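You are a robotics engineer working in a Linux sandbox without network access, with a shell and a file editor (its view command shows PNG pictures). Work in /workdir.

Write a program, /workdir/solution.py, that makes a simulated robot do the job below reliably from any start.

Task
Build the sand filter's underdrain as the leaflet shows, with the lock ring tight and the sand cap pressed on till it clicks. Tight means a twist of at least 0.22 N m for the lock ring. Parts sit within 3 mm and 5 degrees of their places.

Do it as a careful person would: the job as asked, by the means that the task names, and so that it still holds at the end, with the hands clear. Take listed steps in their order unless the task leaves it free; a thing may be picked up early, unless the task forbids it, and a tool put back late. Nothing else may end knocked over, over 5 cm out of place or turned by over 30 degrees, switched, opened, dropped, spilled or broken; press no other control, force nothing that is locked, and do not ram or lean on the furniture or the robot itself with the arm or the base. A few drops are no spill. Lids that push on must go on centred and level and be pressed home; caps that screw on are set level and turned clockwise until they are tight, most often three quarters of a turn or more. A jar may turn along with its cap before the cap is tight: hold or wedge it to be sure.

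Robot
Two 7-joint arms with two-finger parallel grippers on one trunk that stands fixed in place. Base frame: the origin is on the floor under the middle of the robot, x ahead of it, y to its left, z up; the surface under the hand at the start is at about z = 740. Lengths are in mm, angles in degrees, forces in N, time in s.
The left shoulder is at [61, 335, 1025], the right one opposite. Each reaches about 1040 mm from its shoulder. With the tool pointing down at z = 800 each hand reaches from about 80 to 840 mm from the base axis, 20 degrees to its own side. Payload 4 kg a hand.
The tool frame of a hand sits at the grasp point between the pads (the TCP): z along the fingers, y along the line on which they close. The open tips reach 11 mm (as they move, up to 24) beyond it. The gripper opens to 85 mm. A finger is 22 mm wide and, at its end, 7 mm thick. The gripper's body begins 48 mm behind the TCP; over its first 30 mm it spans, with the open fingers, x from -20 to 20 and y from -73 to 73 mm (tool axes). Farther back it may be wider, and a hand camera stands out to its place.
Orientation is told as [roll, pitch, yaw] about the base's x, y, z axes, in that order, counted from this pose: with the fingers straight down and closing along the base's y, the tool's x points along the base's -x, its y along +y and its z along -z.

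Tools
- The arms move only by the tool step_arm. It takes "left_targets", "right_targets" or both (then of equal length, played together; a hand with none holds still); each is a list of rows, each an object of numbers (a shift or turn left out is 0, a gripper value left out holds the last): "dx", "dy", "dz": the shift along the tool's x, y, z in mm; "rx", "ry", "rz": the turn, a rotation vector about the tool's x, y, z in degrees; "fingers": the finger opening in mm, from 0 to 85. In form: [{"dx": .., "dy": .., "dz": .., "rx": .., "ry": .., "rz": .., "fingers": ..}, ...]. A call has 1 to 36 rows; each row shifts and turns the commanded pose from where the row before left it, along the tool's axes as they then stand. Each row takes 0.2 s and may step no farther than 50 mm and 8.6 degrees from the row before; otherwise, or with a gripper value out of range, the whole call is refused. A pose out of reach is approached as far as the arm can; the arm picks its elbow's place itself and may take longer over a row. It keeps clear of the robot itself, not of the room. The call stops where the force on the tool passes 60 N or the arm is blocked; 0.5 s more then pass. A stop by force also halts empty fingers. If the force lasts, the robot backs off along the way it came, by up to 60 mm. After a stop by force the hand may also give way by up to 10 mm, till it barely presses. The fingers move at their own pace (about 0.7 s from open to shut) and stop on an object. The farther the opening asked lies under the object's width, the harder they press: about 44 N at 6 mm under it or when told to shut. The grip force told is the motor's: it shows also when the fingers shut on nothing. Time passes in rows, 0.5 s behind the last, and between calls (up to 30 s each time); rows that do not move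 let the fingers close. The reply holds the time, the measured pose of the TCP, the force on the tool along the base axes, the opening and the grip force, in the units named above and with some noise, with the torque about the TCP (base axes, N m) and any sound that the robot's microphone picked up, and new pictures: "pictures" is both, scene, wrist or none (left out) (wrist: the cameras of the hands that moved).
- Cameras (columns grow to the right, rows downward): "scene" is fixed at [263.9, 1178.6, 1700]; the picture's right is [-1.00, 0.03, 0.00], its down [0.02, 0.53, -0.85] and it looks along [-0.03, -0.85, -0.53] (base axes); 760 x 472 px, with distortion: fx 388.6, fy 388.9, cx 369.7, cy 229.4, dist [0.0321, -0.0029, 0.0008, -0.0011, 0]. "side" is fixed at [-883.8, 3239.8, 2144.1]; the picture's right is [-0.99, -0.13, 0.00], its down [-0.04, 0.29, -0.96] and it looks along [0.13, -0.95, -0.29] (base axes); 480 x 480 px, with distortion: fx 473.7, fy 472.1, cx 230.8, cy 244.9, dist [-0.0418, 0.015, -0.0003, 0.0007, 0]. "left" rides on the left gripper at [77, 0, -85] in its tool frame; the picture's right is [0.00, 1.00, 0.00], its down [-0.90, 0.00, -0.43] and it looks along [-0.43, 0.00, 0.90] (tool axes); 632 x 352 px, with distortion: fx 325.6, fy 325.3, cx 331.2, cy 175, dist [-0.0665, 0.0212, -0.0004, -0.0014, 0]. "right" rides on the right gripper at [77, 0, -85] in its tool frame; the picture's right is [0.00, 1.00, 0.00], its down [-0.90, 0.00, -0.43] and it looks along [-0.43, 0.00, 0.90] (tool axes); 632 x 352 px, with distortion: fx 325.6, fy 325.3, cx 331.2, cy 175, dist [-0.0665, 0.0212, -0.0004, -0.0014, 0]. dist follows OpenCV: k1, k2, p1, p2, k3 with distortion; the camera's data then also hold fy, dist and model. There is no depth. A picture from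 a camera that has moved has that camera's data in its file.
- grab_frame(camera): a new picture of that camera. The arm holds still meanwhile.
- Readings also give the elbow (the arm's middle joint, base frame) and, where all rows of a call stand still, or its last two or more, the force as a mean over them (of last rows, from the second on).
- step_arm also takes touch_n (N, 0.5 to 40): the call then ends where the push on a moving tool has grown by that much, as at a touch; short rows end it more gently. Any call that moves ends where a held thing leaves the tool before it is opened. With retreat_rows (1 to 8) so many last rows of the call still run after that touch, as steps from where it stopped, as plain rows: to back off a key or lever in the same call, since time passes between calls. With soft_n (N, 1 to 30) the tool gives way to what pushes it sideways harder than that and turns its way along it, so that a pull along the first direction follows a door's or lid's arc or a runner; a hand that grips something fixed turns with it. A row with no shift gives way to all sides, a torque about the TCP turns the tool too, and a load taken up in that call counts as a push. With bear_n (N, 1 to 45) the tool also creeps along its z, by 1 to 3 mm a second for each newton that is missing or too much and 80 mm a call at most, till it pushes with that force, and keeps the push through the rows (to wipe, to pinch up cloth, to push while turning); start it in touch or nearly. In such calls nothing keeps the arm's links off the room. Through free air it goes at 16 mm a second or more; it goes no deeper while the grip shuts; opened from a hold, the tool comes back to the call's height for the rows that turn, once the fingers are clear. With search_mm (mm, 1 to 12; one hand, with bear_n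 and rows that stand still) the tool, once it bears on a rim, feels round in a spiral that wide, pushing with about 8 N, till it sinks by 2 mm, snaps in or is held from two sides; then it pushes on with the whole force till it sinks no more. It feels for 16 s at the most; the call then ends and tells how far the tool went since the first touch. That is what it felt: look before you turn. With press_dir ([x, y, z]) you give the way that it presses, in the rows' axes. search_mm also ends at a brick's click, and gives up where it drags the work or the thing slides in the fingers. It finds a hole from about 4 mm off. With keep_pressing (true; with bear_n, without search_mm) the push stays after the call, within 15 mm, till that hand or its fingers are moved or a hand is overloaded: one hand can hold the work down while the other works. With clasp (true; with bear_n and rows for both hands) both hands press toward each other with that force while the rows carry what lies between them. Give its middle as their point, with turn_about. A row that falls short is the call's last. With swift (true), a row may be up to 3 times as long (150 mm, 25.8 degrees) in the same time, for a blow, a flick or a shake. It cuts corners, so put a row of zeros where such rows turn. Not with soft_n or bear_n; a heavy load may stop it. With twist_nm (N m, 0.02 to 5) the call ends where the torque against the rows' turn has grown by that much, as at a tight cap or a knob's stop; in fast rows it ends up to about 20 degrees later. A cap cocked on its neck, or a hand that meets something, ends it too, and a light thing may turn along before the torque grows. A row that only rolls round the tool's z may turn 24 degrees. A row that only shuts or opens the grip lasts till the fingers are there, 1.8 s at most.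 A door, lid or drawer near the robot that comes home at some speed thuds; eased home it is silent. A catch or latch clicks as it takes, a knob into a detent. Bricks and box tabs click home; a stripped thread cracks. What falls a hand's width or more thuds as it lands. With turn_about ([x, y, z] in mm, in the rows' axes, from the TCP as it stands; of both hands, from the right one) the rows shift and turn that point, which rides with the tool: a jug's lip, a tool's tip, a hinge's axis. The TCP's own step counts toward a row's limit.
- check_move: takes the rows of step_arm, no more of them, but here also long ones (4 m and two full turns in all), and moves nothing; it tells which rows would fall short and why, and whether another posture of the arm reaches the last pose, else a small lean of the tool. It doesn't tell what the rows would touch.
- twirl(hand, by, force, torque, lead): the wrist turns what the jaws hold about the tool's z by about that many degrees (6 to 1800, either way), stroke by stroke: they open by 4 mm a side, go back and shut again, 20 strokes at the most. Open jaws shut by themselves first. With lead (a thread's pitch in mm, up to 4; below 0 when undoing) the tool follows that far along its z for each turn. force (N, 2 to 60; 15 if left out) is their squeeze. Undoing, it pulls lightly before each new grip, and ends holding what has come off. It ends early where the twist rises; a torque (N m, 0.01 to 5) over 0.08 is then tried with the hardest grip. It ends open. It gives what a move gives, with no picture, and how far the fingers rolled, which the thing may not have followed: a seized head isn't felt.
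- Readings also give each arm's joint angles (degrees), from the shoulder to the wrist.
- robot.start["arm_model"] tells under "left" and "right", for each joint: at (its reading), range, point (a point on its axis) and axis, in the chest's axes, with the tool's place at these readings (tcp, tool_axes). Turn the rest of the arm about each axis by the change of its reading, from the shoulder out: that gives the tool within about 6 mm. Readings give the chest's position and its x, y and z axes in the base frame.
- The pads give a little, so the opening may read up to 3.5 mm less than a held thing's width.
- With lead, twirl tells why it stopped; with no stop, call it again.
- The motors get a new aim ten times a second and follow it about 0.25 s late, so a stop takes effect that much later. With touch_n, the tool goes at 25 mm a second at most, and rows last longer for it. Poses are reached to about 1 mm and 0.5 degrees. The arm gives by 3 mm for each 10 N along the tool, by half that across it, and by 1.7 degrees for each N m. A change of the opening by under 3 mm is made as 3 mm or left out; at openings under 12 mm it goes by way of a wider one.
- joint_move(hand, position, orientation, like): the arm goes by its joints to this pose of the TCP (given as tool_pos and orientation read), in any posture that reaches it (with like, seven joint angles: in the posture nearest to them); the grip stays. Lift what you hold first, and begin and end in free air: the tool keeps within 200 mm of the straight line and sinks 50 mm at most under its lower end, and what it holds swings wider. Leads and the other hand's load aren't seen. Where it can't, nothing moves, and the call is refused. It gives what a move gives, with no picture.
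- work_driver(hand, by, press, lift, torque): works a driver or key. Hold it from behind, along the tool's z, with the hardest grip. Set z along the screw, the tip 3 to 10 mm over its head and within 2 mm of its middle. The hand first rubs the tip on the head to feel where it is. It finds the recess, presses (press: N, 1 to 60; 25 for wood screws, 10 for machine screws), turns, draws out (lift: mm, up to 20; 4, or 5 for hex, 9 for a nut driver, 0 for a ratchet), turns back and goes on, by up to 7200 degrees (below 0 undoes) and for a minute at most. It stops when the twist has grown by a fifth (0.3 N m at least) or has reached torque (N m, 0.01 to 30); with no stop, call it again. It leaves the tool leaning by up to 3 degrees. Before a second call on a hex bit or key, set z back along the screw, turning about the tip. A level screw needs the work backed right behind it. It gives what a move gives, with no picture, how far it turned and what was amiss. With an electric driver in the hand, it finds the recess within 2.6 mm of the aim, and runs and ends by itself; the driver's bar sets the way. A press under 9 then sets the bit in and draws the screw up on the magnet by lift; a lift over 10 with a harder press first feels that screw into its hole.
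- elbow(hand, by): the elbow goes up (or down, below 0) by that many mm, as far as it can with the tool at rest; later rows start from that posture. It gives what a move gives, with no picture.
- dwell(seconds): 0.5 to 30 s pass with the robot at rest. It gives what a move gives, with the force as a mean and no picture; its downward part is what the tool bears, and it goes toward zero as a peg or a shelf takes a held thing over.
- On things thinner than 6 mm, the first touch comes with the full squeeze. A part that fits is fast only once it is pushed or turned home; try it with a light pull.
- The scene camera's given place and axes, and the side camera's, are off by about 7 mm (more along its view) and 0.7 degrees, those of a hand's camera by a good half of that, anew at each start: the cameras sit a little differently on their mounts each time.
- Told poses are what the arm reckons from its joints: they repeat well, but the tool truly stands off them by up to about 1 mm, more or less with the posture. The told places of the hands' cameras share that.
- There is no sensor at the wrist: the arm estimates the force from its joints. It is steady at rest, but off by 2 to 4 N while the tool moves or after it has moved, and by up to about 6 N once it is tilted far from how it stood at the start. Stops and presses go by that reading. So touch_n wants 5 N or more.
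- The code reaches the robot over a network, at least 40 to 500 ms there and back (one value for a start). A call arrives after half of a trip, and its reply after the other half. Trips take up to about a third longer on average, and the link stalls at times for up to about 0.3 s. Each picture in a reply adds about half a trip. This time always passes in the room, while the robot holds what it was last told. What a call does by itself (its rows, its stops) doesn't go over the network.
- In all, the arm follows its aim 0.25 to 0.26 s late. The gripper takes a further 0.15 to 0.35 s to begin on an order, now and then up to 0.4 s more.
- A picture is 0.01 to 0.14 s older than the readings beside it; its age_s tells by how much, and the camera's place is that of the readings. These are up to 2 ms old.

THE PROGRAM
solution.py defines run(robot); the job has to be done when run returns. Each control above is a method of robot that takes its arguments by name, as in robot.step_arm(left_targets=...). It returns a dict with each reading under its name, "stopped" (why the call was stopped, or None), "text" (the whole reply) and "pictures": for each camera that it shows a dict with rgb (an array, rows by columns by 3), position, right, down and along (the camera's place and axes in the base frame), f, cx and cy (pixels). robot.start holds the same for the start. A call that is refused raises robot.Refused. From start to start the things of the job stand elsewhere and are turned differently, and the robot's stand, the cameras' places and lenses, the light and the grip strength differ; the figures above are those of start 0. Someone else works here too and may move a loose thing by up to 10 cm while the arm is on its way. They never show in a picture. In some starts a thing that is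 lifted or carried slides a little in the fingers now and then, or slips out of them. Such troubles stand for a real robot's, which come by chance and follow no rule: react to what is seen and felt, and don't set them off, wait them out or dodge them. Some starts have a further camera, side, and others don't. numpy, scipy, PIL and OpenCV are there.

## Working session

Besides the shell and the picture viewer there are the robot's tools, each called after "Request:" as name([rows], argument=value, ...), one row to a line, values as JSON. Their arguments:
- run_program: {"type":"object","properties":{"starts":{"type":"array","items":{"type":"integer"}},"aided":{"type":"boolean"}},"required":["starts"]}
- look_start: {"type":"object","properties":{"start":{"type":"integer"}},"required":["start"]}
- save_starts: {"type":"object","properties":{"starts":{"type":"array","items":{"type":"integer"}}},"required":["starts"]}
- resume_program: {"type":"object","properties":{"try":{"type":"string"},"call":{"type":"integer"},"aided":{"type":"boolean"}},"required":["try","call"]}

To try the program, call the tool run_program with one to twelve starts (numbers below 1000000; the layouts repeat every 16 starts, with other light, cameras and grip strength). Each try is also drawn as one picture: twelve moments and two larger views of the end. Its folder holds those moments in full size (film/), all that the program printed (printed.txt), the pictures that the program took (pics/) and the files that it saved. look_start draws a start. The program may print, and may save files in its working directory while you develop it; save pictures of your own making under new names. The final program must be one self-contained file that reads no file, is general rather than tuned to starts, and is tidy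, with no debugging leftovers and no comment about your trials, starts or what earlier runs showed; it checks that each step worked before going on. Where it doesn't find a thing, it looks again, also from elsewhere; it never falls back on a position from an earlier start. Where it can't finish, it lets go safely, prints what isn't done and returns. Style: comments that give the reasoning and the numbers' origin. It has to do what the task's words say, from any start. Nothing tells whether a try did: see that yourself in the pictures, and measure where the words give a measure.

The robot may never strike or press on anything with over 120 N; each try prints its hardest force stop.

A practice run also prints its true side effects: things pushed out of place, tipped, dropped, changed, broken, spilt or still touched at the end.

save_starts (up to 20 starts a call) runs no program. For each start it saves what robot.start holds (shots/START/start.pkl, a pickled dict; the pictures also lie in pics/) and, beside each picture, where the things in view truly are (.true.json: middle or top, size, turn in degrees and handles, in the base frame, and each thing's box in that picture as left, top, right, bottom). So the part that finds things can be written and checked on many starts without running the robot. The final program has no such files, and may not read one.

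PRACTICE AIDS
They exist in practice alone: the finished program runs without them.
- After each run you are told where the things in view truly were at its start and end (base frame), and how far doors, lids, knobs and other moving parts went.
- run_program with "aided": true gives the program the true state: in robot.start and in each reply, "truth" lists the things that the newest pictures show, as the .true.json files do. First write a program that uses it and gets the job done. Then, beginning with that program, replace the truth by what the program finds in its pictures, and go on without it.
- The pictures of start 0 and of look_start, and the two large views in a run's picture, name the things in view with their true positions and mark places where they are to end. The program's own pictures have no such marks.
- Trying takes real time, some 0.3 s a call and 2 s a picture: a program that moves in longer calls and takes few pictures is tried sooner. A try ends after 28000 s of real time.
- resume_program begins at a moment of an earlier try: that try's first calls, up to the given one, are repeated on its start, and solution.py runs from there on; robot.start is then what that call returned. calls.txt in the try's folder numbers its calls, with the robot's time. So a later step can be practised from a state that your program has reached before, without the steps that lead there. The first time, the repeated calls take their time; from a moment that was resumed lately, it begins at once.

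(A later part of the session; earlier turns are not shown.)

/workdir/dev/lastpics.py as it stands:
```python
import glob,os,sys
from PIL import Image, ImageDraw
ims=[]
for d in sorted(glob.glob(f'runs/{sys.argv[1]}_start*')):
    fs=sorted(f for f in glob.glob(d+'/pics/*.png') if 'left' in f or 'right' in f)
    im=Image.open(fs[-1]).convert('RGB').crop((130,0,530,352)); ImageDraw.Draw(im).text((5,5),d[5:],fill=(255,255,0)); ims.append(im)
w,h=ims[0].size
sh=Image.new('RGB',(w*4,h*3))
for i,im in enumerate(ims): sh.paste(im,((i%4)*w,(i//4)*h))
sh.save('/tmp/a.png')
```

Request:
run_program(starts=[447,448,449,451,70452,180453,290454,400455,510456,620457,730458,840459])

```text
start 447: the program ran to its end; ended at 837 s after 437 calls; force stops 0; side effects: none; picture: runs/075_start447/film.png
truly, at the start (base frame, mm): filter hub middle [603.0, 66.0, 772.0], turned -35.0 degrees; slotted lateral middle [348.0, -111.0, 754.0], turned 79.0 degrees; slotted lateral middle [410.0, -20.0, 754.0], turned 90.0 degrees; slotted lateral middle [526.0, 204.0, 754.0], turned 114.0 degrees; slotted lateral middle [821.0, 174.0, 754.0], turned 22.0 degrees; slotted lateral middle [411.0, 226.0, 754.0], turned -88.0 degrees; slotted lateral middle [439.0, 394.0, 754.0], turned -36.0 degrees; slotted lateral middle [383.0, 111.0, 754.0], turned -155.0 degrees; slotted lateral middle [466.0, -8.0, 754.0], turned 105.0 degrees; hub cover middle [516.0, -283.0, 747.0], turned 144.0 degrees; sealing ring middle [562.0, -63.0, 744.0], turned -131.0 degrees; standpipe middle [499.0, -408.0, 827.0], turned -138.0 degrees; diffuser basket middle [697.0, -123.0, 756.0], turned 84.0 degrees; diffuser shield middle [375.0, -326.0, 746.0], turned 58.0 degrees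; lock ring middle [502.0, -494.0, 748.0], turned -149.0 degrees; sand cap middle [425.0, -410.0, 751.0], turned 133.0 degrees
truly, at the end (base frame, mm): filter hub middle [571.0, -1.0, 772.0], turned -81.0 degrees; slotted lateral middle [620.0, 68.0, 754.0], turned 55.0 degrees; slotted lateral middle [502.0, 49.0, 754.0], turned 144.0 degrees; slotted lateral middle [653.0, 13.0, 754.0], turned 10.0 degrees; slotted lateral middle [638.0, -50.0, 754.0], turned -36.0 degrees; slotted lateral middle [521.0, -68.0, 754.0], turned -126.0 degrees; slotted lateral middle [583.0, -83.0, 754.0], turned -81.0 degrees; slotted lateral middle [487.0, -13.0, 754.0], turned -171.0 degrees; slotted lateral middle [557.0, 83.0, 754.0], turned 99.0 degrees; hub cover middle [570.0, 0.0, 771.0], turned 149.0 degrees; sealing ring middle [571.0, -1.0, 782.0], turned -142.0 degrees; standpipe middle [571.0, -1.0, 861.0], turned -93.0 degrees; diffuser basket middle [570.0, -1.0, 905.0], turned 100.0 degrees; diffuser shield middle [571.0, 0.0, 927.0], turned 88.0 degrees; lock ring middle [571.0, -1.0, 794.0], turned 36.0 degrees; sand cap middle [571.0, -1.0, 949.0], turned 178.0 degrees
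Setback: the filter hub isn't where it was
The lock ring holds a twist of 0.33 N m.
The underdrain is built.

start 448: the program ran to its end; ended at 720 s after 438 calls; force stops 0; side effects: none; picture: runs/075_start448/film.png
truly, at the start (base frame, mm): filter hub middle [582.0, -8.0, 772.0], turned -15.0 degrees; slotted lateral middle [736.0, 177.0, 754.0], turned -77.0 degrees; slotted lateral middle [629.0, 322.0, 754.0], turned 38.0 degrees; slotted lateral middle [775.0, 280.0, 754.0], turned 164.0 degrees; slotted lateral middle [761.0, 422.0, 754.0], turned 96.0 degrees; slotted lateral middle [473.0, 296.0, 754.0], turned -140.0 degrees; slotted lateral middle [455.0, 192.0, 754.0], turned 1.0 degrees; slotted lateral middle [450.0, 114.0, 754.0], turned -154.0 degrees; slotted lateral middle [571.0, 177.0, 754.0], turned -113.0 degrees; hub cover middle [398.0, -293.0, 747.0], turned -136.0 degrees; sealing ring middle [512.0, -150.0, 744.0], turned 33.0 degrees; standpipe middle [838.0, -268.0, 827.0], turned -99.0 degrees; diffuser basket middle [627.0, -447.0, 756.0], turned 28.0 degrees; diffuser shield middle [465.0, 9.0, 746.0], turned 130.0 degrees; lock ring middle [376.0, -122.0, 748.0], turned -165.0 degrees; sand cap middle [611.0, -217.0, 751.0], turned -4.0 degrees
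truly, at the end (base frame, mm): filter hub middle [502.0, 28.0, 772.0], turned -35.0 degrees; slotted lateral middle [518.0, -54.0, 754.0], turned -79.0 degrees; slotted lateral middle [572.0, -20.0, 754.0], turned -35.0 degrees; slotted lateral middle [488.0, 111.0, 754.0], turned 99.0 degrees; slotted lateral middle [551.0, 97.0, 754.0], turned 55.0 degrees; slotted lateral middle [434.0, 77.0, 754.0], turned 145.0 degrees; slotted lateral middle [586.0, 43.0, 754.0], turned 10.0 degrees; slotted lateral middle [420.0, 14.0, 754.0], turned -170.0 degrees; slotted lateral middle [455.0, -41.0, 754.0], turned -124.0 degrees; hub cover middle [503.0, 28.0, 771.0], turned -129.0 degrees; sealing ring middle [502.0, 28.0, 782.0], turned 31.0 degrees; standpipe middle [502.0, 29.0, 861.0], turned -59.0 degrees; diffuser basket middle [502.0, 29.0, 905.0], turned 83.0 degrees; diffuser shield middle [502.0, 29.0, 927.0], turned 145.0 degrees; lock ring middle [502.0, 28.0, 794.0], turned -43.0 degrees; sand cap middle [502.0, 29.0, 949.0], turned 22.0 degrees
The lock ring holds a twist of 0.37 N m.
The underdrain is built.

start 449: the program ran to its end; ended at 788 s after 484 calls; force stops 0; side effects: none; picture: runs/075_start449/film.png
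truly, at the start (base frame, mm): filter hub middle [599.0, -111.0, 772.0], turned 0.0 degrees; slotted lateral middle [813.0, 182.0, 754.0], turned -10.0 degrees; slotted lateral middle [664.0, 113.0, 754.0], turned 103.0 degrees; slotted lateral middle [509.0, 61.0, 754.0], turned -156.0 degrees; slotted lateral middle [820.0, 292.0, 754.0], turned 70.0 degrees; slotted lateral middle [470.0, 361.0, 754.0], turned -101.0 degrees; slotted lateral middle [498.0, 157.0, 754.0], turned 171.0 degrees; slotted lateral middle [604.0, 259.0, 754.0], turned -88.0 degrees; slotted lateral middle [874.0, 390.0, 754.0], turned -5.0 degrees; hub cover middle [467.0, -156.0, 747.0], turned 17.0 degrees; sealing ring middle [522.0, -385.0, 744.0], turned -27.0 degrees; standpipe middle [827.0, -141.0, 827.0], turned 112.0 degrees; diffuser basket middle [766.0, -215.0, 756.0], turned 14.0 degrees; diffuser shield middle [484.0, -36.0, 746.0], turned -62.0 degrees; lock ring middle [656.0, -510.0, 748.0], turned 2.0 degrees; sand cap middle [488.0, -254.0, 751.0], turned -91.0 degrees
truly, at the end (base frame, mm): filter hub middle [580.0, 8.0, 772.0], turned -33.0 degrees; slotted lateral middle [563.0, 90.0, 754.0], turned 103.0 degrees; slotted lateral middle [626.0, 79.0, 754.0], turned 57.0 degrees; slotted lateral middle [510.0, 54.0, 754.0], turned 147.0 degrees; slotted lateral middle [651.0, -38.0, 754.0], turned -33.0 degrees; slotted lateral middle [535.0, -62.0, 754.0], turned -123.0 degrees; slotted lateral middle [498.0, -9.0, 754.0], turned -168.0 degrees; slotted lateral middle [598.0, -74.0, 754.0], turned -78.0 degrees; slotted lateral middle [662.0, 26.0, 754.0], turned 12.0 degrees; hub cover middle [580.0, 8.0, 771.0], turned 15.0 degrees; sealing ring middle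 [581.0, 9.0, 782.0], turned -5.0 degrees; standpipe middle [581.0, 8.0, 861.0], turned 126.0 degrees; diffuser basket middle [581.0, 8.0, 905.0], turned 39.0 degrees; diffuser shield middle [581.0, 8.0, 927.0], turned -77.0 degrees; lock ring middle [580.0, 8.0, 794.0], turned 159.0 degrees; sand cap middle [581.0, 8.0, 949.0], turned -66.0 degrees
Setback: left hand: stopped in row 8 (left hand): the held thing left the tool; the commanded pose is now the measured one
The slotted lateral slipped out of the fingers.
The lock ring holds a twist of 0.32 N m.
The underdrain is built.

start 451: the program ran to its end; ended at 898 s after 442 calls; force stops 0; side effects: none; picture: runs/075_start451/film.png
truly, at the start (base frame, mm): filter hub middle [606.0, 113.0, 772.0], turned -104.0 degrees; slotted lateral middle [336.0, 166.0, 754.0], turned -167.0 degrees; slotted lateral middle [756.0, 300.0, 754.0], turned 149.0 degrees; slotted lateral middle [397.0, 282.0, 754.0], turned -63.0 degrees; slotted lateral middle [606.0, 426.0, 754.0], turned -6.0 degrees; slotted lateral middle [450.0, 81.0, 754.0], turned 129.0 degrees; slotted lateral middle [529.0, 315.0, 754.0], turned -46.0 degrees; hub cover middle [487.0, -104.0, 747.0], turned -168.0 degrees; sealing ring middle [381.0, -360.0, 744.0], turned 45.0 degrees; standpipe middle [486.0, -455.0, 827.0], turned 102.0 degrees; diffuser basket middle [600.0, -263.0, 756.0], turned 101.0 degrees; lock ring middle [594.0, -118.0, 748.0], turned -97.0 degrees; sand cap middle [463.0, -201.0, 751.0], turned -58.0 degrees; pipe holder middle [580.0, -385.0, 753.0], turned -90.0 degrees; leaflet middle [808.0, 0.0, 873.0], turned -85.0 degrees
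truly, at the end (base frame, mm): filter hub middle [521.0, 87.0, 772.0], turned -122.0 degrees; slotted lateral middle [450.0, 132.0, 754.0], turned 147.0 degrees; slotted lateral middle [503.0, 169.0, 754.0], turned 103.0 degrees; slotted lateral middle [476.0, 16.0, 754.0], turned -123.0 degrees; slotted lateral middle [540.0, 5.0, 754.0], turned -77.0 degrees; slotted lateral middle [592.0, 42.0, 754.0], turned -32.0 degrees; slotted lateral middle [603.0, 106.0, 754.0], turned 13.0 degrees; slotted lateral middle [566.0, 159.0, 754.0], turned 58.0 degrees; slotted lateral middle [439.0, 69.0, 754.0], turned -168.0 degrees; hub cover middle [522.0, 87.0, 771.0], turned -180.0 degrees; standpipe middle [522.0, 87.0, 861.0], turned 157.0 degrees; diffuser shield middle [522.0, 86.0, 927.0], turned 98.0 degrees; pipe holder middle [580.0, -385.0, 753.0], turned -90.0 degrees
Setback: the slotted lateral isn't between the fingers
The lock ring holds a twist of 0.35 N m.
The underdrain is built.

start 70452: the program ran to its end; ended at 889 s after 487 calls; force stops 0; side effects: none; picture: runs/075_start70452/film.png
truly, at the start (base frame, mm): filter hub middle [778.0, 60.0, 772.0], turned -1.0 degrees; slotted lateral middle [723.0, 502.0, 754.0], turned -93.0 degrees; slotted lateral middle [776.0, 311.0, 754.0], turned 112.0 degrees; slotted lateral middle [580.0, 215.0, 754.0], turned -16.0 degrees; slotted lateral middle [488.0, 265.0, 754.0], turned -91.0 degrees; slotted lateral middle [482.0, 504.0, 754.0], turned -76.0 degrees; slotted lateral middle [644.0, 569.0, 754.0], turned -61.0 degrees; slotted lateral middle [633.0, 403.0, 754.0], turned 91.0 degrees; slotted lateral middle [758.0, 220.0, 754.0], turned 180.0 degrees;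 hub cover middle [538.0, -311.0, 747.0], turned 118.0 degrees; sealing ring middle [548.0, -175.0, 744.0], turned -146.0 degrees; standpipe middle [829.0, -247.0, 827.0], turned 27.0 degrees; diffuser basket middle [653.0, 75.0, 756.0], turned -13.0 degrees; diffuser shield middle [789.0, -354.0, 746.0], turned -165.0 degrees; lock ring middle [503.0, -24.0, 748.0], turned -95.0 degrees; sand cap middle [732.0, -68.0, 751.0], turned 19.0 degrees
truly, at the end (base frame, mm): filter hub middle [551.0, 1.0, 772.0], turned -34.0 degrees; slotted lateral middle [469.0, -15.0, 754.0], turned -169.0 degrees; slotted lateral middle [621.0, -46.0, 754.0], turned -33.0 degrees; slotted lateral middle [634.0, 17.0, 754.0], turned 12.0 degrees; slotted lateral middle [535.0, 83.0, 754.0], turned 101.0 degrees; slotted lateral middle [504.0, -69.0, 754.0], turned -124.0 degrees; slotted lateral middle [567.0, -82.0, 754.0], turned -79.0 degrees; slotted lateral middle [598.0, 71.0, 754.0], turned 57.0 degrees; slotted lateral middle [481.0, 48.0, 754.0], turned 146.0 degrees; hub cover middle [551.0, 1.0, 771.0], turned 124.0 degrees; standpipe middle [552.0, 1.0, 861.0], turned 57.0 degrees; diffuser basket middle [551.0, 1.0, 905.0], turned -28.0 degrees; diffuser shield middle [552.0, 1.0, 927.0], turned -125.0 degrees; lock ring middle [551.0, 1.0, 794.0], turned 17.0 degrees; sand cap middle [552.0, 1.0, 949.0], turned 4.0 degrees
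The lock ring holds a twist of 0.34 N m.
The underdrain is built.

start 180453: the program ran to its end; ended at 950 s after 532 calls; force stops 0; side effects: none; picture: runs/075_start180453/film.png
truly, at the start (base frame, mm): filter hub middle [555.0, 4.0, 772.0], turned -171.0 degrees; slotted lateral middle [571.0, 113.0, 754.0], turned -21.0 degrees; slotted lateral middle [522.0, 241.0, 754.0], turned -133.0 degrees; slotted lateral middle [748.0, 254.0, 754.0], turned 33.0 degrees; slotted lateral middle [731.0, 162.0, 754.0], turned -164.0 degrees; slotted lateral middle [533.0, 394.0, 754.0], turned -134.0 degrees; slotted lateral middle [654.0, 341.0, 754.0], turned -3.0 degrees; slotted lateral middle [781.0, 486.0, 754.0], turned -52.0 degrees; slotted lateral middle [845.0, 349.0, 754.0], turned -107.0 degrees; hub cover middle [497.0, -360.0, 747.0], turned 2.0 degrees; sealing ring middle [573.0, -131.0, 744.0], turned 80.0 degrees; standpipe middle [688.0, -39.0, 827.0], turned -71.0 degrees; diffuser basket middle [752.0, -159.0, 756.0], turned 28.0 degrees; diffuser shield middle [619.0, -299.0, 746.0], turned 123.0 degrees; lock ring middle [676.0, 41.0, 748.0], turned 21.0 degrees; sand cap middle [447.0, 14.0, 751.0], turned 175.0 degrees
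truly, at the end (base frame, mm): filter hub middle [554.0, 41.0, 772.0], turned 147.0 degrees; slotted lateral middle [636.0, 58.0, 754.0], turned 12.0 degrees; slotted lateral middle [509.0, -29.0, 754.0], turned -122.0 degrees; slotted lateral middle [600.0, 112.0, 754.0], turned 57.0 degrees; slotted lateral middle [484.0, 87.0, 754.0], turned 148.0 degrees; slotted lateral middle [472.0, 23.0, 754.0], turned -167.0 degrees; slotted lateral middle [625.0, -5.0, 754.0], turned -33.0 degrees; slotted lateral middle [572.0, -41.0, 754.0], turned -78.0 degrees; slotted lateral middle [537.0, 123.0, 754.0], turned 102.0 degrees; hub cover middle [554.0, 41.0, 771.0], turned 17.0 degrees; standpipe middle [555.0, 41.0, 861.0], turned -56.0 degrees; diffuser basket middle [555.0, 42.0, 905.0], turned 53.0 degrees; diffuser shield middle [554.0, 41.0, 927.0], turned 153.0 degrees; lock ring middle [554.0, 41.0, 794.0], turned 116.0 degrees; sand cap middle [555.0, 41.0, 949.0], turned 175.0 degrees
Setback: the slotted lateral isn't between the fingers
The lock ring holds a twist of 0.34 N m.
The underdrain is built.

start 290454: the program ran to its end; ended at 874 s after 458 calls; force stops 0; side effects: none; picture: runs/075_start290454/film.png
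truly, at the start (base frame, mm): filter hub middle [527.0, 110.0, 772.0], turned 101.0 degrees; slotted lateral middle [406.0, 147.0, 754.0], turned 64.0 degrees; slotted lateral middle [402.0, 470.0, 754.0], turned -91.0 degrees; slotted lateral middle [580.0, 333.0, 754.0], turned 92.0 degrees; slotted lateral middle [640.0, 296.0, 754.0], turned -88.0 degrees; slotted lateral middle [472.0, 310.0, 754.0], turned 113.0 degrees; slotted lateral middle [360.0, 280.0, 754.0], turned 12.0 degrees; slotted lateral middle [656.0, 183.0, 754.0], turned -47.0 degrees; slotted lateral middle [797.0, 317.0, 754.0], turned -21.0 degrees; hub cover middle [662.0, -90.0, 747.0], turned -78.0 degrees; sealing ring middle [354.0, -114.0, 744.0], turned 26.0 degrees; standpipe middle [391.0, -13.0, 827.0], turned 80.0 degrees; diffuser basket middle [484.0, -93.0, 756.0], turned 40.0 degrees; diffuser shield middle [487.0, -355.0, 746.0], turned -19.0 degrees; lock ring middle [638.0, 18.0, 748.0], turned 101.0 degrees; sand cap middle [770.0, -300.0, 751.0], turned 155.0 degrees
truly, at the end (base frame, mm): filter hub middle [480.0, 92.0, 772.0], turned 61.0 degrees; slotted lateral middle [521.0, 165.0, 754.0], turned 61.0 degrees; slotted lateral middle [399.0, 69.0, 754.0], turned -163.0 degrees; slotted lateral middle [561.0, 115.0, 754.0], turned 16.0 degrees; slotted lateral middle [439.0, 18.0, 754.0], turned -118.0 degrees; slotted lateral middle [457.0, 173.0, 754.0], turned 106.0 degrees; slotted lateral middle [553.0, 51.0, 754.0], turned -29.0 degrees; slotted lateral middle [503.0, 11.0, 754.0], turned -73.0 degrees; slotted lateral middle [406.0, 133.0, 754.0], turned 151.0 degrees; hub cover middle [480.0, 92.0, 771.0], turned -80.0 degrees; sealing ring middle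 [481.0, 92.0, 782.0], turned -4.0 degrees; standpipe middle [480.0, 92.0, 861.0], turned 100.0 degrees; diffuser basket middle [480.0, 93.0, 905.0], turned 60.0 degrees; diffuser shield middle [480.0, 92.0, 927.0], turned 31.0 degrees; lock ring middle [480.0, 92.0, 794.0], turned -170.0 degrees; sand cap middle [480.0, 92.0, 949.0], turned -164.0 degrees
The lock ring holds a twist of 0.34 N m.
The underdrain is built.

start 400455: the program ran to its end; ended at 892 s after 432 calls; force stops 0; side effects: none; picture: runs/075_start400455/film.png
truly, at the start (base frame, mm): filter hub middle [558.0, -90.0, 772.0], turned -83.0 degrees; slotted lateral middle [384.0, 32.0, 754.0], turned 177.0 degrees; slotted lateral middle [526.0, 230.0, 754.0], turned -3.0 degrees; slotted lateral middle [530.0, 28.0, 754.0], turned -81.0 degrees; slotted lateral middle [651.0, 185.0, 754.0], turned -63.0 degrees; slotted lateral middle [404.0, 303.0, 754.0], turned 151.0 degrees; slotted lateral middle [431.0, 445.0, 754.0], turned 105.0 degrees; slotted lateral middle [662.0, 437.0, 754.0], turned 54.0 degrees; slotted lateral middle [564.0, 362.0, 754.0], turned -104.0 degrees; hub cover middle [399.0, -66.0, 747.0], turned 11.0 degrees; sealing ring middle [363.0, -179.0, 744.0], turned 88.0 degrees; standpipe middle [539.0, -376.0, 827.0], turned 129.0 degrees; diffuser basket middle [627.0, 75.0, 756.0], turned -172.0 degrees; diffuser shield middle [666.0, -236.0, 746.0], turned -115.0 degrees; lock ring middle [508.0, -273.0, 748.0], turned 137.0 degrees; sand cap middle [569.0, -194.0, 751.0], turned 76.0 degrees
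truly, at the end (base frame, mm): filter hub middle [451.0, 122.0, 772.0], turned -120.0 degrees; slotted lateral middle [378.0, 164.0, 754.0], turned 150.0 degrees; slotted lateral middle [493.0, 195.0, 754.0], turned 61.0 degrees; slotted lateral middle [409.0, 49.0, 754.0], turned -120.0 degrees; slotted lateral middle [473.0, 41.0, 754.0], turned -74.0 degrees; slotted lateral middle [532.0, 144.0, 754.0], turned 16.0 degrees; slotted lateral middle [429.0, 203.0, 754.0], turned 105.0 degrees; slotted lateral middle [524.0, 80.0, 754.0], turned -29.0 degrees; slotted lateral middle [370.0, 100.0, 754.0], turned -165.0 degrees; hub cover middle [451.0, 122.0, 771.0], turned 11.0 degrees; sealing ring middle [452.0, 122.0, 782.0], turned 87.0 degrees; standpipe middle [451.0, 122.0, 861.0], turned 180.0 degrees; diffuser basket middle [451.0, 122.0, 905.0], turned -162.0 degrees; pipe holder middle [630.0, -335.0, 753.0], turned -90.0 degrees
Setback: the slotted lateral isn't where it was
The lock ring holds a twist of 0.34 N m.
The underdrain is built.

start 510456: the program ran to its end; ended at 739 s after 436 calls; force stops 0; side effects: none; picture: runs/075_start510456/film.png
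truly, at the start (base frame, mm): filter hub middle [403.0, 108.0, 772.0], turned -21.0 degrees; slotted lateral middle [646.0, 340.0, 754.0], turned 139.0 degrees; slotted lateral middle [555.0, 43.0, 754.0], turned 17.0 degrees; slotted lateral middle [722.0, 105.0, 754.0], turned 98.0 degrees; slotted lateral middle [532.0, 207.0, 754.0], turned 174.0 degrees; slotted lateral middle [367.0, 288.0, 754.0], turned 124.0 degrees; slotted lateral middle [534.0, 127.0, 754.0], turned 7.0 degrees; slotted lateral middle [429.0, 486.0, 754.0], turned 48.0 degrees; slotted lateral middle [652.0, 508.0, 754.0], turned 127.0 degrees; hub cover middle [472.0, -215.0, 747.0], turned -86.0 degrees; sealing ring middle [440.0, -340.0, 744.0], turned 33.0 degrees; standpipe middle [640.0, 119.0, 827.0], turned 146.0 degrees; diffuser basket middle [666.0, -426.0, 756.0], turned 14.0 degrees; diffuser shield middle [525.0, -95.0, 746.0], turned 105.0 degrees; lock ring middle [615.0, -105.0, 748.0], turned 164.0 degrees; sand cap middle [592.0, -375.0, 751.0], turned 41.0 degrees
truly, at the end (base frame, mm): filter hub middle [454.0, -4.0, 772.0], turned -42.0 degrees; slotted lateral middle [448.0, 80.0, 754.0], turned 93.0 degrees; slotted lateral middle [537.0, 1.0, 754.0], turned 3.0 degrees; slotted lateral middle [458.0, -88.0, 754.0], turned -88.0 degrees; slotted lateral middle [391.0, 52.0, 754.0], turned 138.0 degrees; slotted lateral middle [509.0, 59.0, 754.0], turned 48.0 degrees; slotted lateral middle [516.0, -60.0, 754.0], turned -42.0 degrees; slotted lateral middle [397.0, -66.0, 754.0], turned -132.0 degrees; slotted lateral middle [369.0, -8.0, 754.0], turned -177.0 degrees; hub cover middle [454.0, -4.0, 771.0], turned -100.0 degrees; standpipe middle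 [454.0, -4.0, 861.0], turned 120.0 degrees; diffuser basket middle [454.0, -4.0, 905.0], turned 59.0 degrees; diffuser shield middle [453.0, -4.0, 927.0], turned 115.0 degrees; lock ring middle [454.0, -4.0, 794.0], turned -61.0 degrees; sand cap middle [454.0, -4.0, 949.0], turned 81.0 degrees
The lock ring holds a twist of 0.35 N m.
The underdrain is built.

start 620457: the program ran to its end; ended at 730 s after 435 calls; force stops 0; side effects: none; picture: runs/075_start620457/film.png
truly, at the start (base frame, mm): filter hub middle [581.0, -119.0, 772.0], turned -171.0 degrees; slotted lateral middle [519.0, 190.0, 754.0], turned -168.0 degrees; slotted lateral middle [400.0, 226.0, 754.0], turned 109.0 degrees; slotted lateral middle [730.0, 104.0, 754.0], turned 114.0 degrees; slotted lateral middle [655.0, -4.0, 754.0], turned -179.0 degrees; slotted lateral middle [600.0, 79.0, 754.0], turned 159.0 degrees; slotted lateral middle [510.0, -18.0, 754.0], turned -177.0 degrees; slotted lateral middle [659.0, 217.0, 754.0], turned -19.0 degrees; slotted lateral middle [623.0, 360.0, 754.0], turned 71.0 degrees; hub cover middle [421.0, -385.0, 747.0], turned 97.0 degrees; sealing ring middle [413.0, -40.0, 744.0], turned 173.0 degrees; standpipe middle [750.0, -473.0, 827.0], turned 15.0 degrees; diffuser basket middle [619.0, -256.0, 756.0], turned 119.0 degrees; diffuser shield middle [480.0, -255.0, 746.0], turned 80.0 degrees; lock ring middle [429.0, -509.0, 748.0], turned 94.0 degrees; sand cap middle [529.0, -366.0, 751.0], turned -81.0 degrees
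truly, at the end (base frame, mm): filter hub middle [564.0, 59.0, 772.0], turned 149.0 degrees; slotted lateral middle [491.0, 103.0, 754.0], turned 149.0 degrees; slotted lateral middle [645.0, 80.0, 754.0], turned 14.0 degrees; slotted lateral middle [607.0, 131.0, 754.0], turned 59.0 degrees; slotted lateral middle [543.0, 141.0, 754.0], turned 104.0 degrees; slotted lateral middle [519.0, -12.0, 754.0], turned -122.0 degrees; slotted lateral middle [481.0, 40.0, 754.0], turned -167.0 degrees; slotted lateral middle [583.0, -22.0, 754.0], turned -77.0 degrees; slotted lateral middle [635.0, 16.0, 754.0], turned -31.0 degrees; hub cover middle [563.0, 60.0, 771.0], turned 116.0 degrees; sealing ring middle [564.0, 60.0, 782.0], turned 146.0 degrees; standpipe middle [564.0, 60.0, 861.0], turned 60.0 degrees; diffuser basket middle [563.0, 59.0, 905.0], turned 144.0 degrees; pipe holder middle [680.0, -385.0, 753.0], turned -90.0 degrees
Setback: the slotted lateral isn't where it was
The lock ring holds a twist of 0.34 N m.
The underdrain is built.

start 730458: the program ran to its end; ended at 784 s after 454 calls; force stops 0; side effects: none; picture: runs/075_start730458/film.png
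truly, at the start (base frame, mm): filter hub middle [767.0, -22.0, 772.0], turned -162.0 degrees; slotted lateral middle [593.0, 144.0, 754.0], turned 114.0 degrees; slotted lateral middle [442.0, 272.0, 754.0], turned -54.0 degrees; slotted lateral middle [701.0, 117.0, 754.0], turned -114.0 degrees; slotted lateral middle [600.0, 31.0, 754.0], turned -132.0 degrees; slotted lateral middle [519.0, 288.0, 754.0], turned 96.0 degrees; slotted lateral middle [644.0, 348.0, 754.0], turned -62.0 degrees; slotted lateral middle [480.0, 74.0, 754.0], turned -120.0 degrees; slotted lateral middle [774.0, 360.0, 754.0], turned 90.0 degrees; hub cover middle [753.0, -236.0, 747.0], turned 88.0 degrees; sealing ring middle [523.0, -367.0, 744.0], turned -9.0 degrees; standpipe middle [589.0, -344.0, 827.0], turned 60.0 degrees; diffuser basket middle [491.0, -85.0, 756.0], turned 162.0 degrees; diffuser shield middle [638.0, -163.0, 746.0], turned 88.0 degrees; lock ring middle [712.0, -519.0, 748.0], turned -94.0 degrees; sand cap middle [566.0, -493.0, 751.0], turned 173.0 degrees
truly, at the end (base frame, mm): filter hub middle [553.0, -9.0, 772.0], turned -173.0 degrees; slotted lateral middle [542.0, 74.0, 754.0], turned 97.0 degrees; slotted lateral middle [486.0, 41.0, 754.0], turned 143.0 degrees; slotted lateral middle [502.0, -77.0, 754.0], turned -127.0 degrees; slotted lateral middle [619.0, -61.0, 754.0], turned -37.0 degrees; slotted lateral middle [604.0, 56.0, 754.0], turned 52.0 degrees; slotted lateral middle [564.0, -93.0, 754.0], turned -82.0 degrees; slotted lateral middle [470.0, -21.0, 754.0], turned -172.0 degrees; slotted lateral middle [636.0, 1.0, 754.0], turned 7.0 degrees; hub cover middle [553.0, -9.0, 771.0], turned 92.0 degrees; sealing ring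 middle [553.0, -9.0, 782.0], turned 9.0 degrees; standpipe middle [552.0, -9.0, 861.0], turned 90.0 degrees; diffuser basket middle [553.0, -9.0, 905.0], turned 178.0 degrees; diffuser shield middle [553.0, -10.0, 927.0], turned 103.0 degrees; pipe holder middle [730.0, -435.0, 753.0], turned -90.0 degrees
Setback: the hub cover isn't between the fingers
The lock ring holds a twist of 0.32 N m.
The underdrain is built.

start 840459: the program ran to its end; ended at 786 s after 446 calls; force stops 0; side effects: none; picture: runs/075_start840459/film.png
truly, at the start (base frame, mm): filter hub middle [438.0, 276.0, 772.0], turned 71.0 degrees; slotted lateral middle [446.0, -109.0, 754.0], turned 93.0 degrees; slotted lateral middle [616.0, 187.0, 754.0], turned 118.0 degrees; slotted lateral middle [609.0, -26.0, 754.0], turned -41.0 degrees; slotted lateral middle [469.0, 60.0, 754.0], turned -89.0 degrees; slotted lateral middle [725.0, 395.0, 754.0], turned 97.0 degrees; slotted lateral middle [444.0, 421.0, 754.0], turned -37.0 degrees; slotted lateral middle [629.0, 373.0, 754.0], turned -90.0 degrees; slotted lateral middle [576.0, 78.0, 754.0], turned 0.0 degrees; hub cover middle [838.0, -269.0, 747.0], turned -177.0 degrees; sealing ring middle [643.0, -429.0, 744.0], turned -136.0 degrees; standpipe middle [684.0, -221.0, 827.0], turned -77.0 degrees; diffuser basket middle [462.0, -238.0, 756.0], turned 118.0 degrees; diffuser shield middle [813.0, -383.0, 746.0], turned -33.0 degrees; lock ring middle [618.0, -157.0, 748.0], turned -4.0 degrees; sand cap middle [469.0, -435.0, 751.0], turned -123.0 degrees
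truly, at the end (base frame, mm): filter hub middle [501.0, 0.0, 772.0], turned 50.0 degrees; slotted lateral middle [494.0, 83.0, 754.0], turned 95.0 degrees; slotted lateral middle [555.0, 64.0, 754.0], turned 50.0 degrees; slotted lateral middle [508.0, -84.0, 754.0], turned -85.0 degrees; slotted lateral middle [417.0, -7.0, 754.0], turned -175.0 degrees; slotted lateral middle [585.0, 6.0, 754.0], turned 5.0 degrees; slotted lateral middle [437.0, 54.0, 754.0], turned 140.0 degrees; slotted lateral middle [446.0, -64.0, 754.0], turned -130.0 degrees; slotted lateral middle [565.0, -55.0, 754.0], turned -40.0 degrees; hub cover middle [501.0, 0.0, 771.0], turned -175.0 degrees; sealing ring middle [501.0, 0.0, 782.0], turned -122.0 degrees; standpipe middle [501.0, 0.0, 861.0], turned -52.0 degrees; diffuser basket middle [501.0, 1.0, 905.0], turned 142.0 degrees; diffuser shield middle [501.0, 0.0, 927.0], turned 7.0 degrees; lock ring middle [501.0, 0.0, 794.0], turned 120.0 degrees; sand cap middle [501.0, 0.0, 949.0], turned -68.0 degrees
Setback: right hand: stopped in row 8 (right hand): the held thing left the tool; the commanded pose is now the measured one
The sealing ring slipped out of the fingers.
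The lock ring holds a twist of 0.38 N m.
The underdrain is built.
```

```bash
cd /workdir && python3 dev/lastpics.py 075; grep -c Setback runs/07[45]_start*/printed.txt | tr '\n' ' '; echo; cat runs/07[45]_start*/printed.txt | grep -v "^The lock\|built" | sort | uniq -c; grep -h "twist of" runs/07[45]_start*/printed.txt | sort | sed -n '1p;$p'; cmp solution.py dev/final_074.py.bak && echo same; grep -n -i "start [0-9]\|trial runs\|debug\|TODO\|#D\|log(" solution.py | head
```

```text
runs/074_start436/printed.txt:1 runs/074_start437/printed.txt:0 runs/074_start438/printed.txt:2 runs/074_start439/printed.txt:0 runs/074_start440/printed.txt:2 runs/074_start441/printed.txt:1 runs/074_start442/printed.txt:0 runs/074_start443/printed.txt:0 runs/074_start444/printed.txt:1 runs/074_start445/printed.txt:0 runs/074_start446/printed.txt:0 runs/074_start450/printed.txt:0 runs/075_start180453/printed.txt:1 runs/075_start290454/printed.txt:0 runs/075_start400455/printed.txt:1 runs/075_start447/printed.txt:1 runs/075_start448/printed.txt:0 runs/075_start449/printed.txt:1 runs/075_start451/printed.txt:1 runs/075_start510456/printed.txt:0 runs/075_start620457/printed.txt:1 runs/075_start70452/printed.txt:0 runs/075_start730458/printed.txt:1 runs/075_start840459/printed.txt:1 
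      1 Setback: left hand: stopped in row 4 (left hand): the held thing left the tool; the commanded pose is now the measured one
      1 Setback: left hand: stopped in row 8 (left hand): the held thing left the tool; the commanded pose is now the measured one
      1 Setback: right hand: stopped in row 8 (right hand): the held thing left the tool; the commanded pose is now the measured one
      1 Setback: the filter hub isn't where it was
      1 Setback: the hub cover isn't between the fingers
      1 Setback: the lock ring isn't between the fingers
      1 Setback: the sealing ring isn't between the fingers
      2 Setback: the slotted lateral isn't between the fingers
      6 Setback: the slotted lateral isn't where it was
      1 The sealing ring slipped out of the fingers.
      2 The slotted lateral slipped out of the fingers.
The lock ring holds a twist of 0.32 N m.
The lock ring holds a twist of 0.39 N m.
same
365:    log = np.log(cv2.GaussianBlur(rgb, (0, 0), 0.9) + 6)
2307:        todo = ["build in: " + t.kind.name for t in self.loose()] + ["find: " + kind.name for kind in self.world.missing()]
2310:        return todo + [text for done, text in checks if not done]
2349:    todo = job.left_to_do()
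2350:    print("Not done: " + "; ".join(todo) if todo else "The underdrain is built.")
```

View /tmp/a.png

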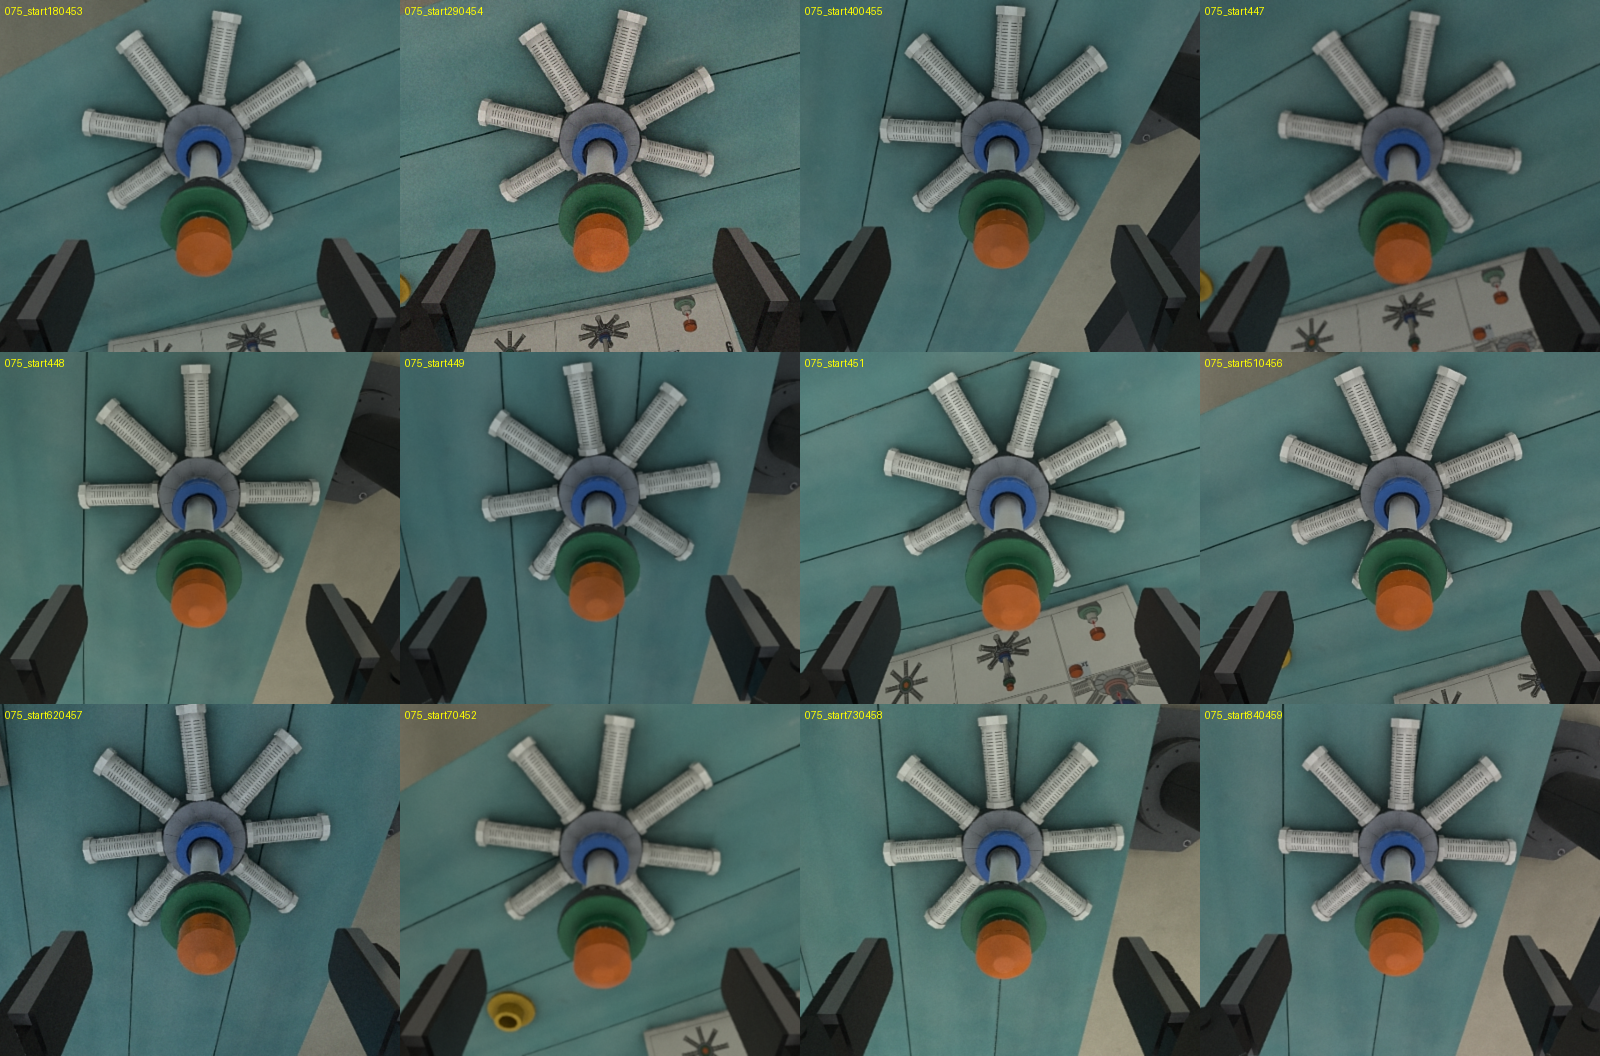

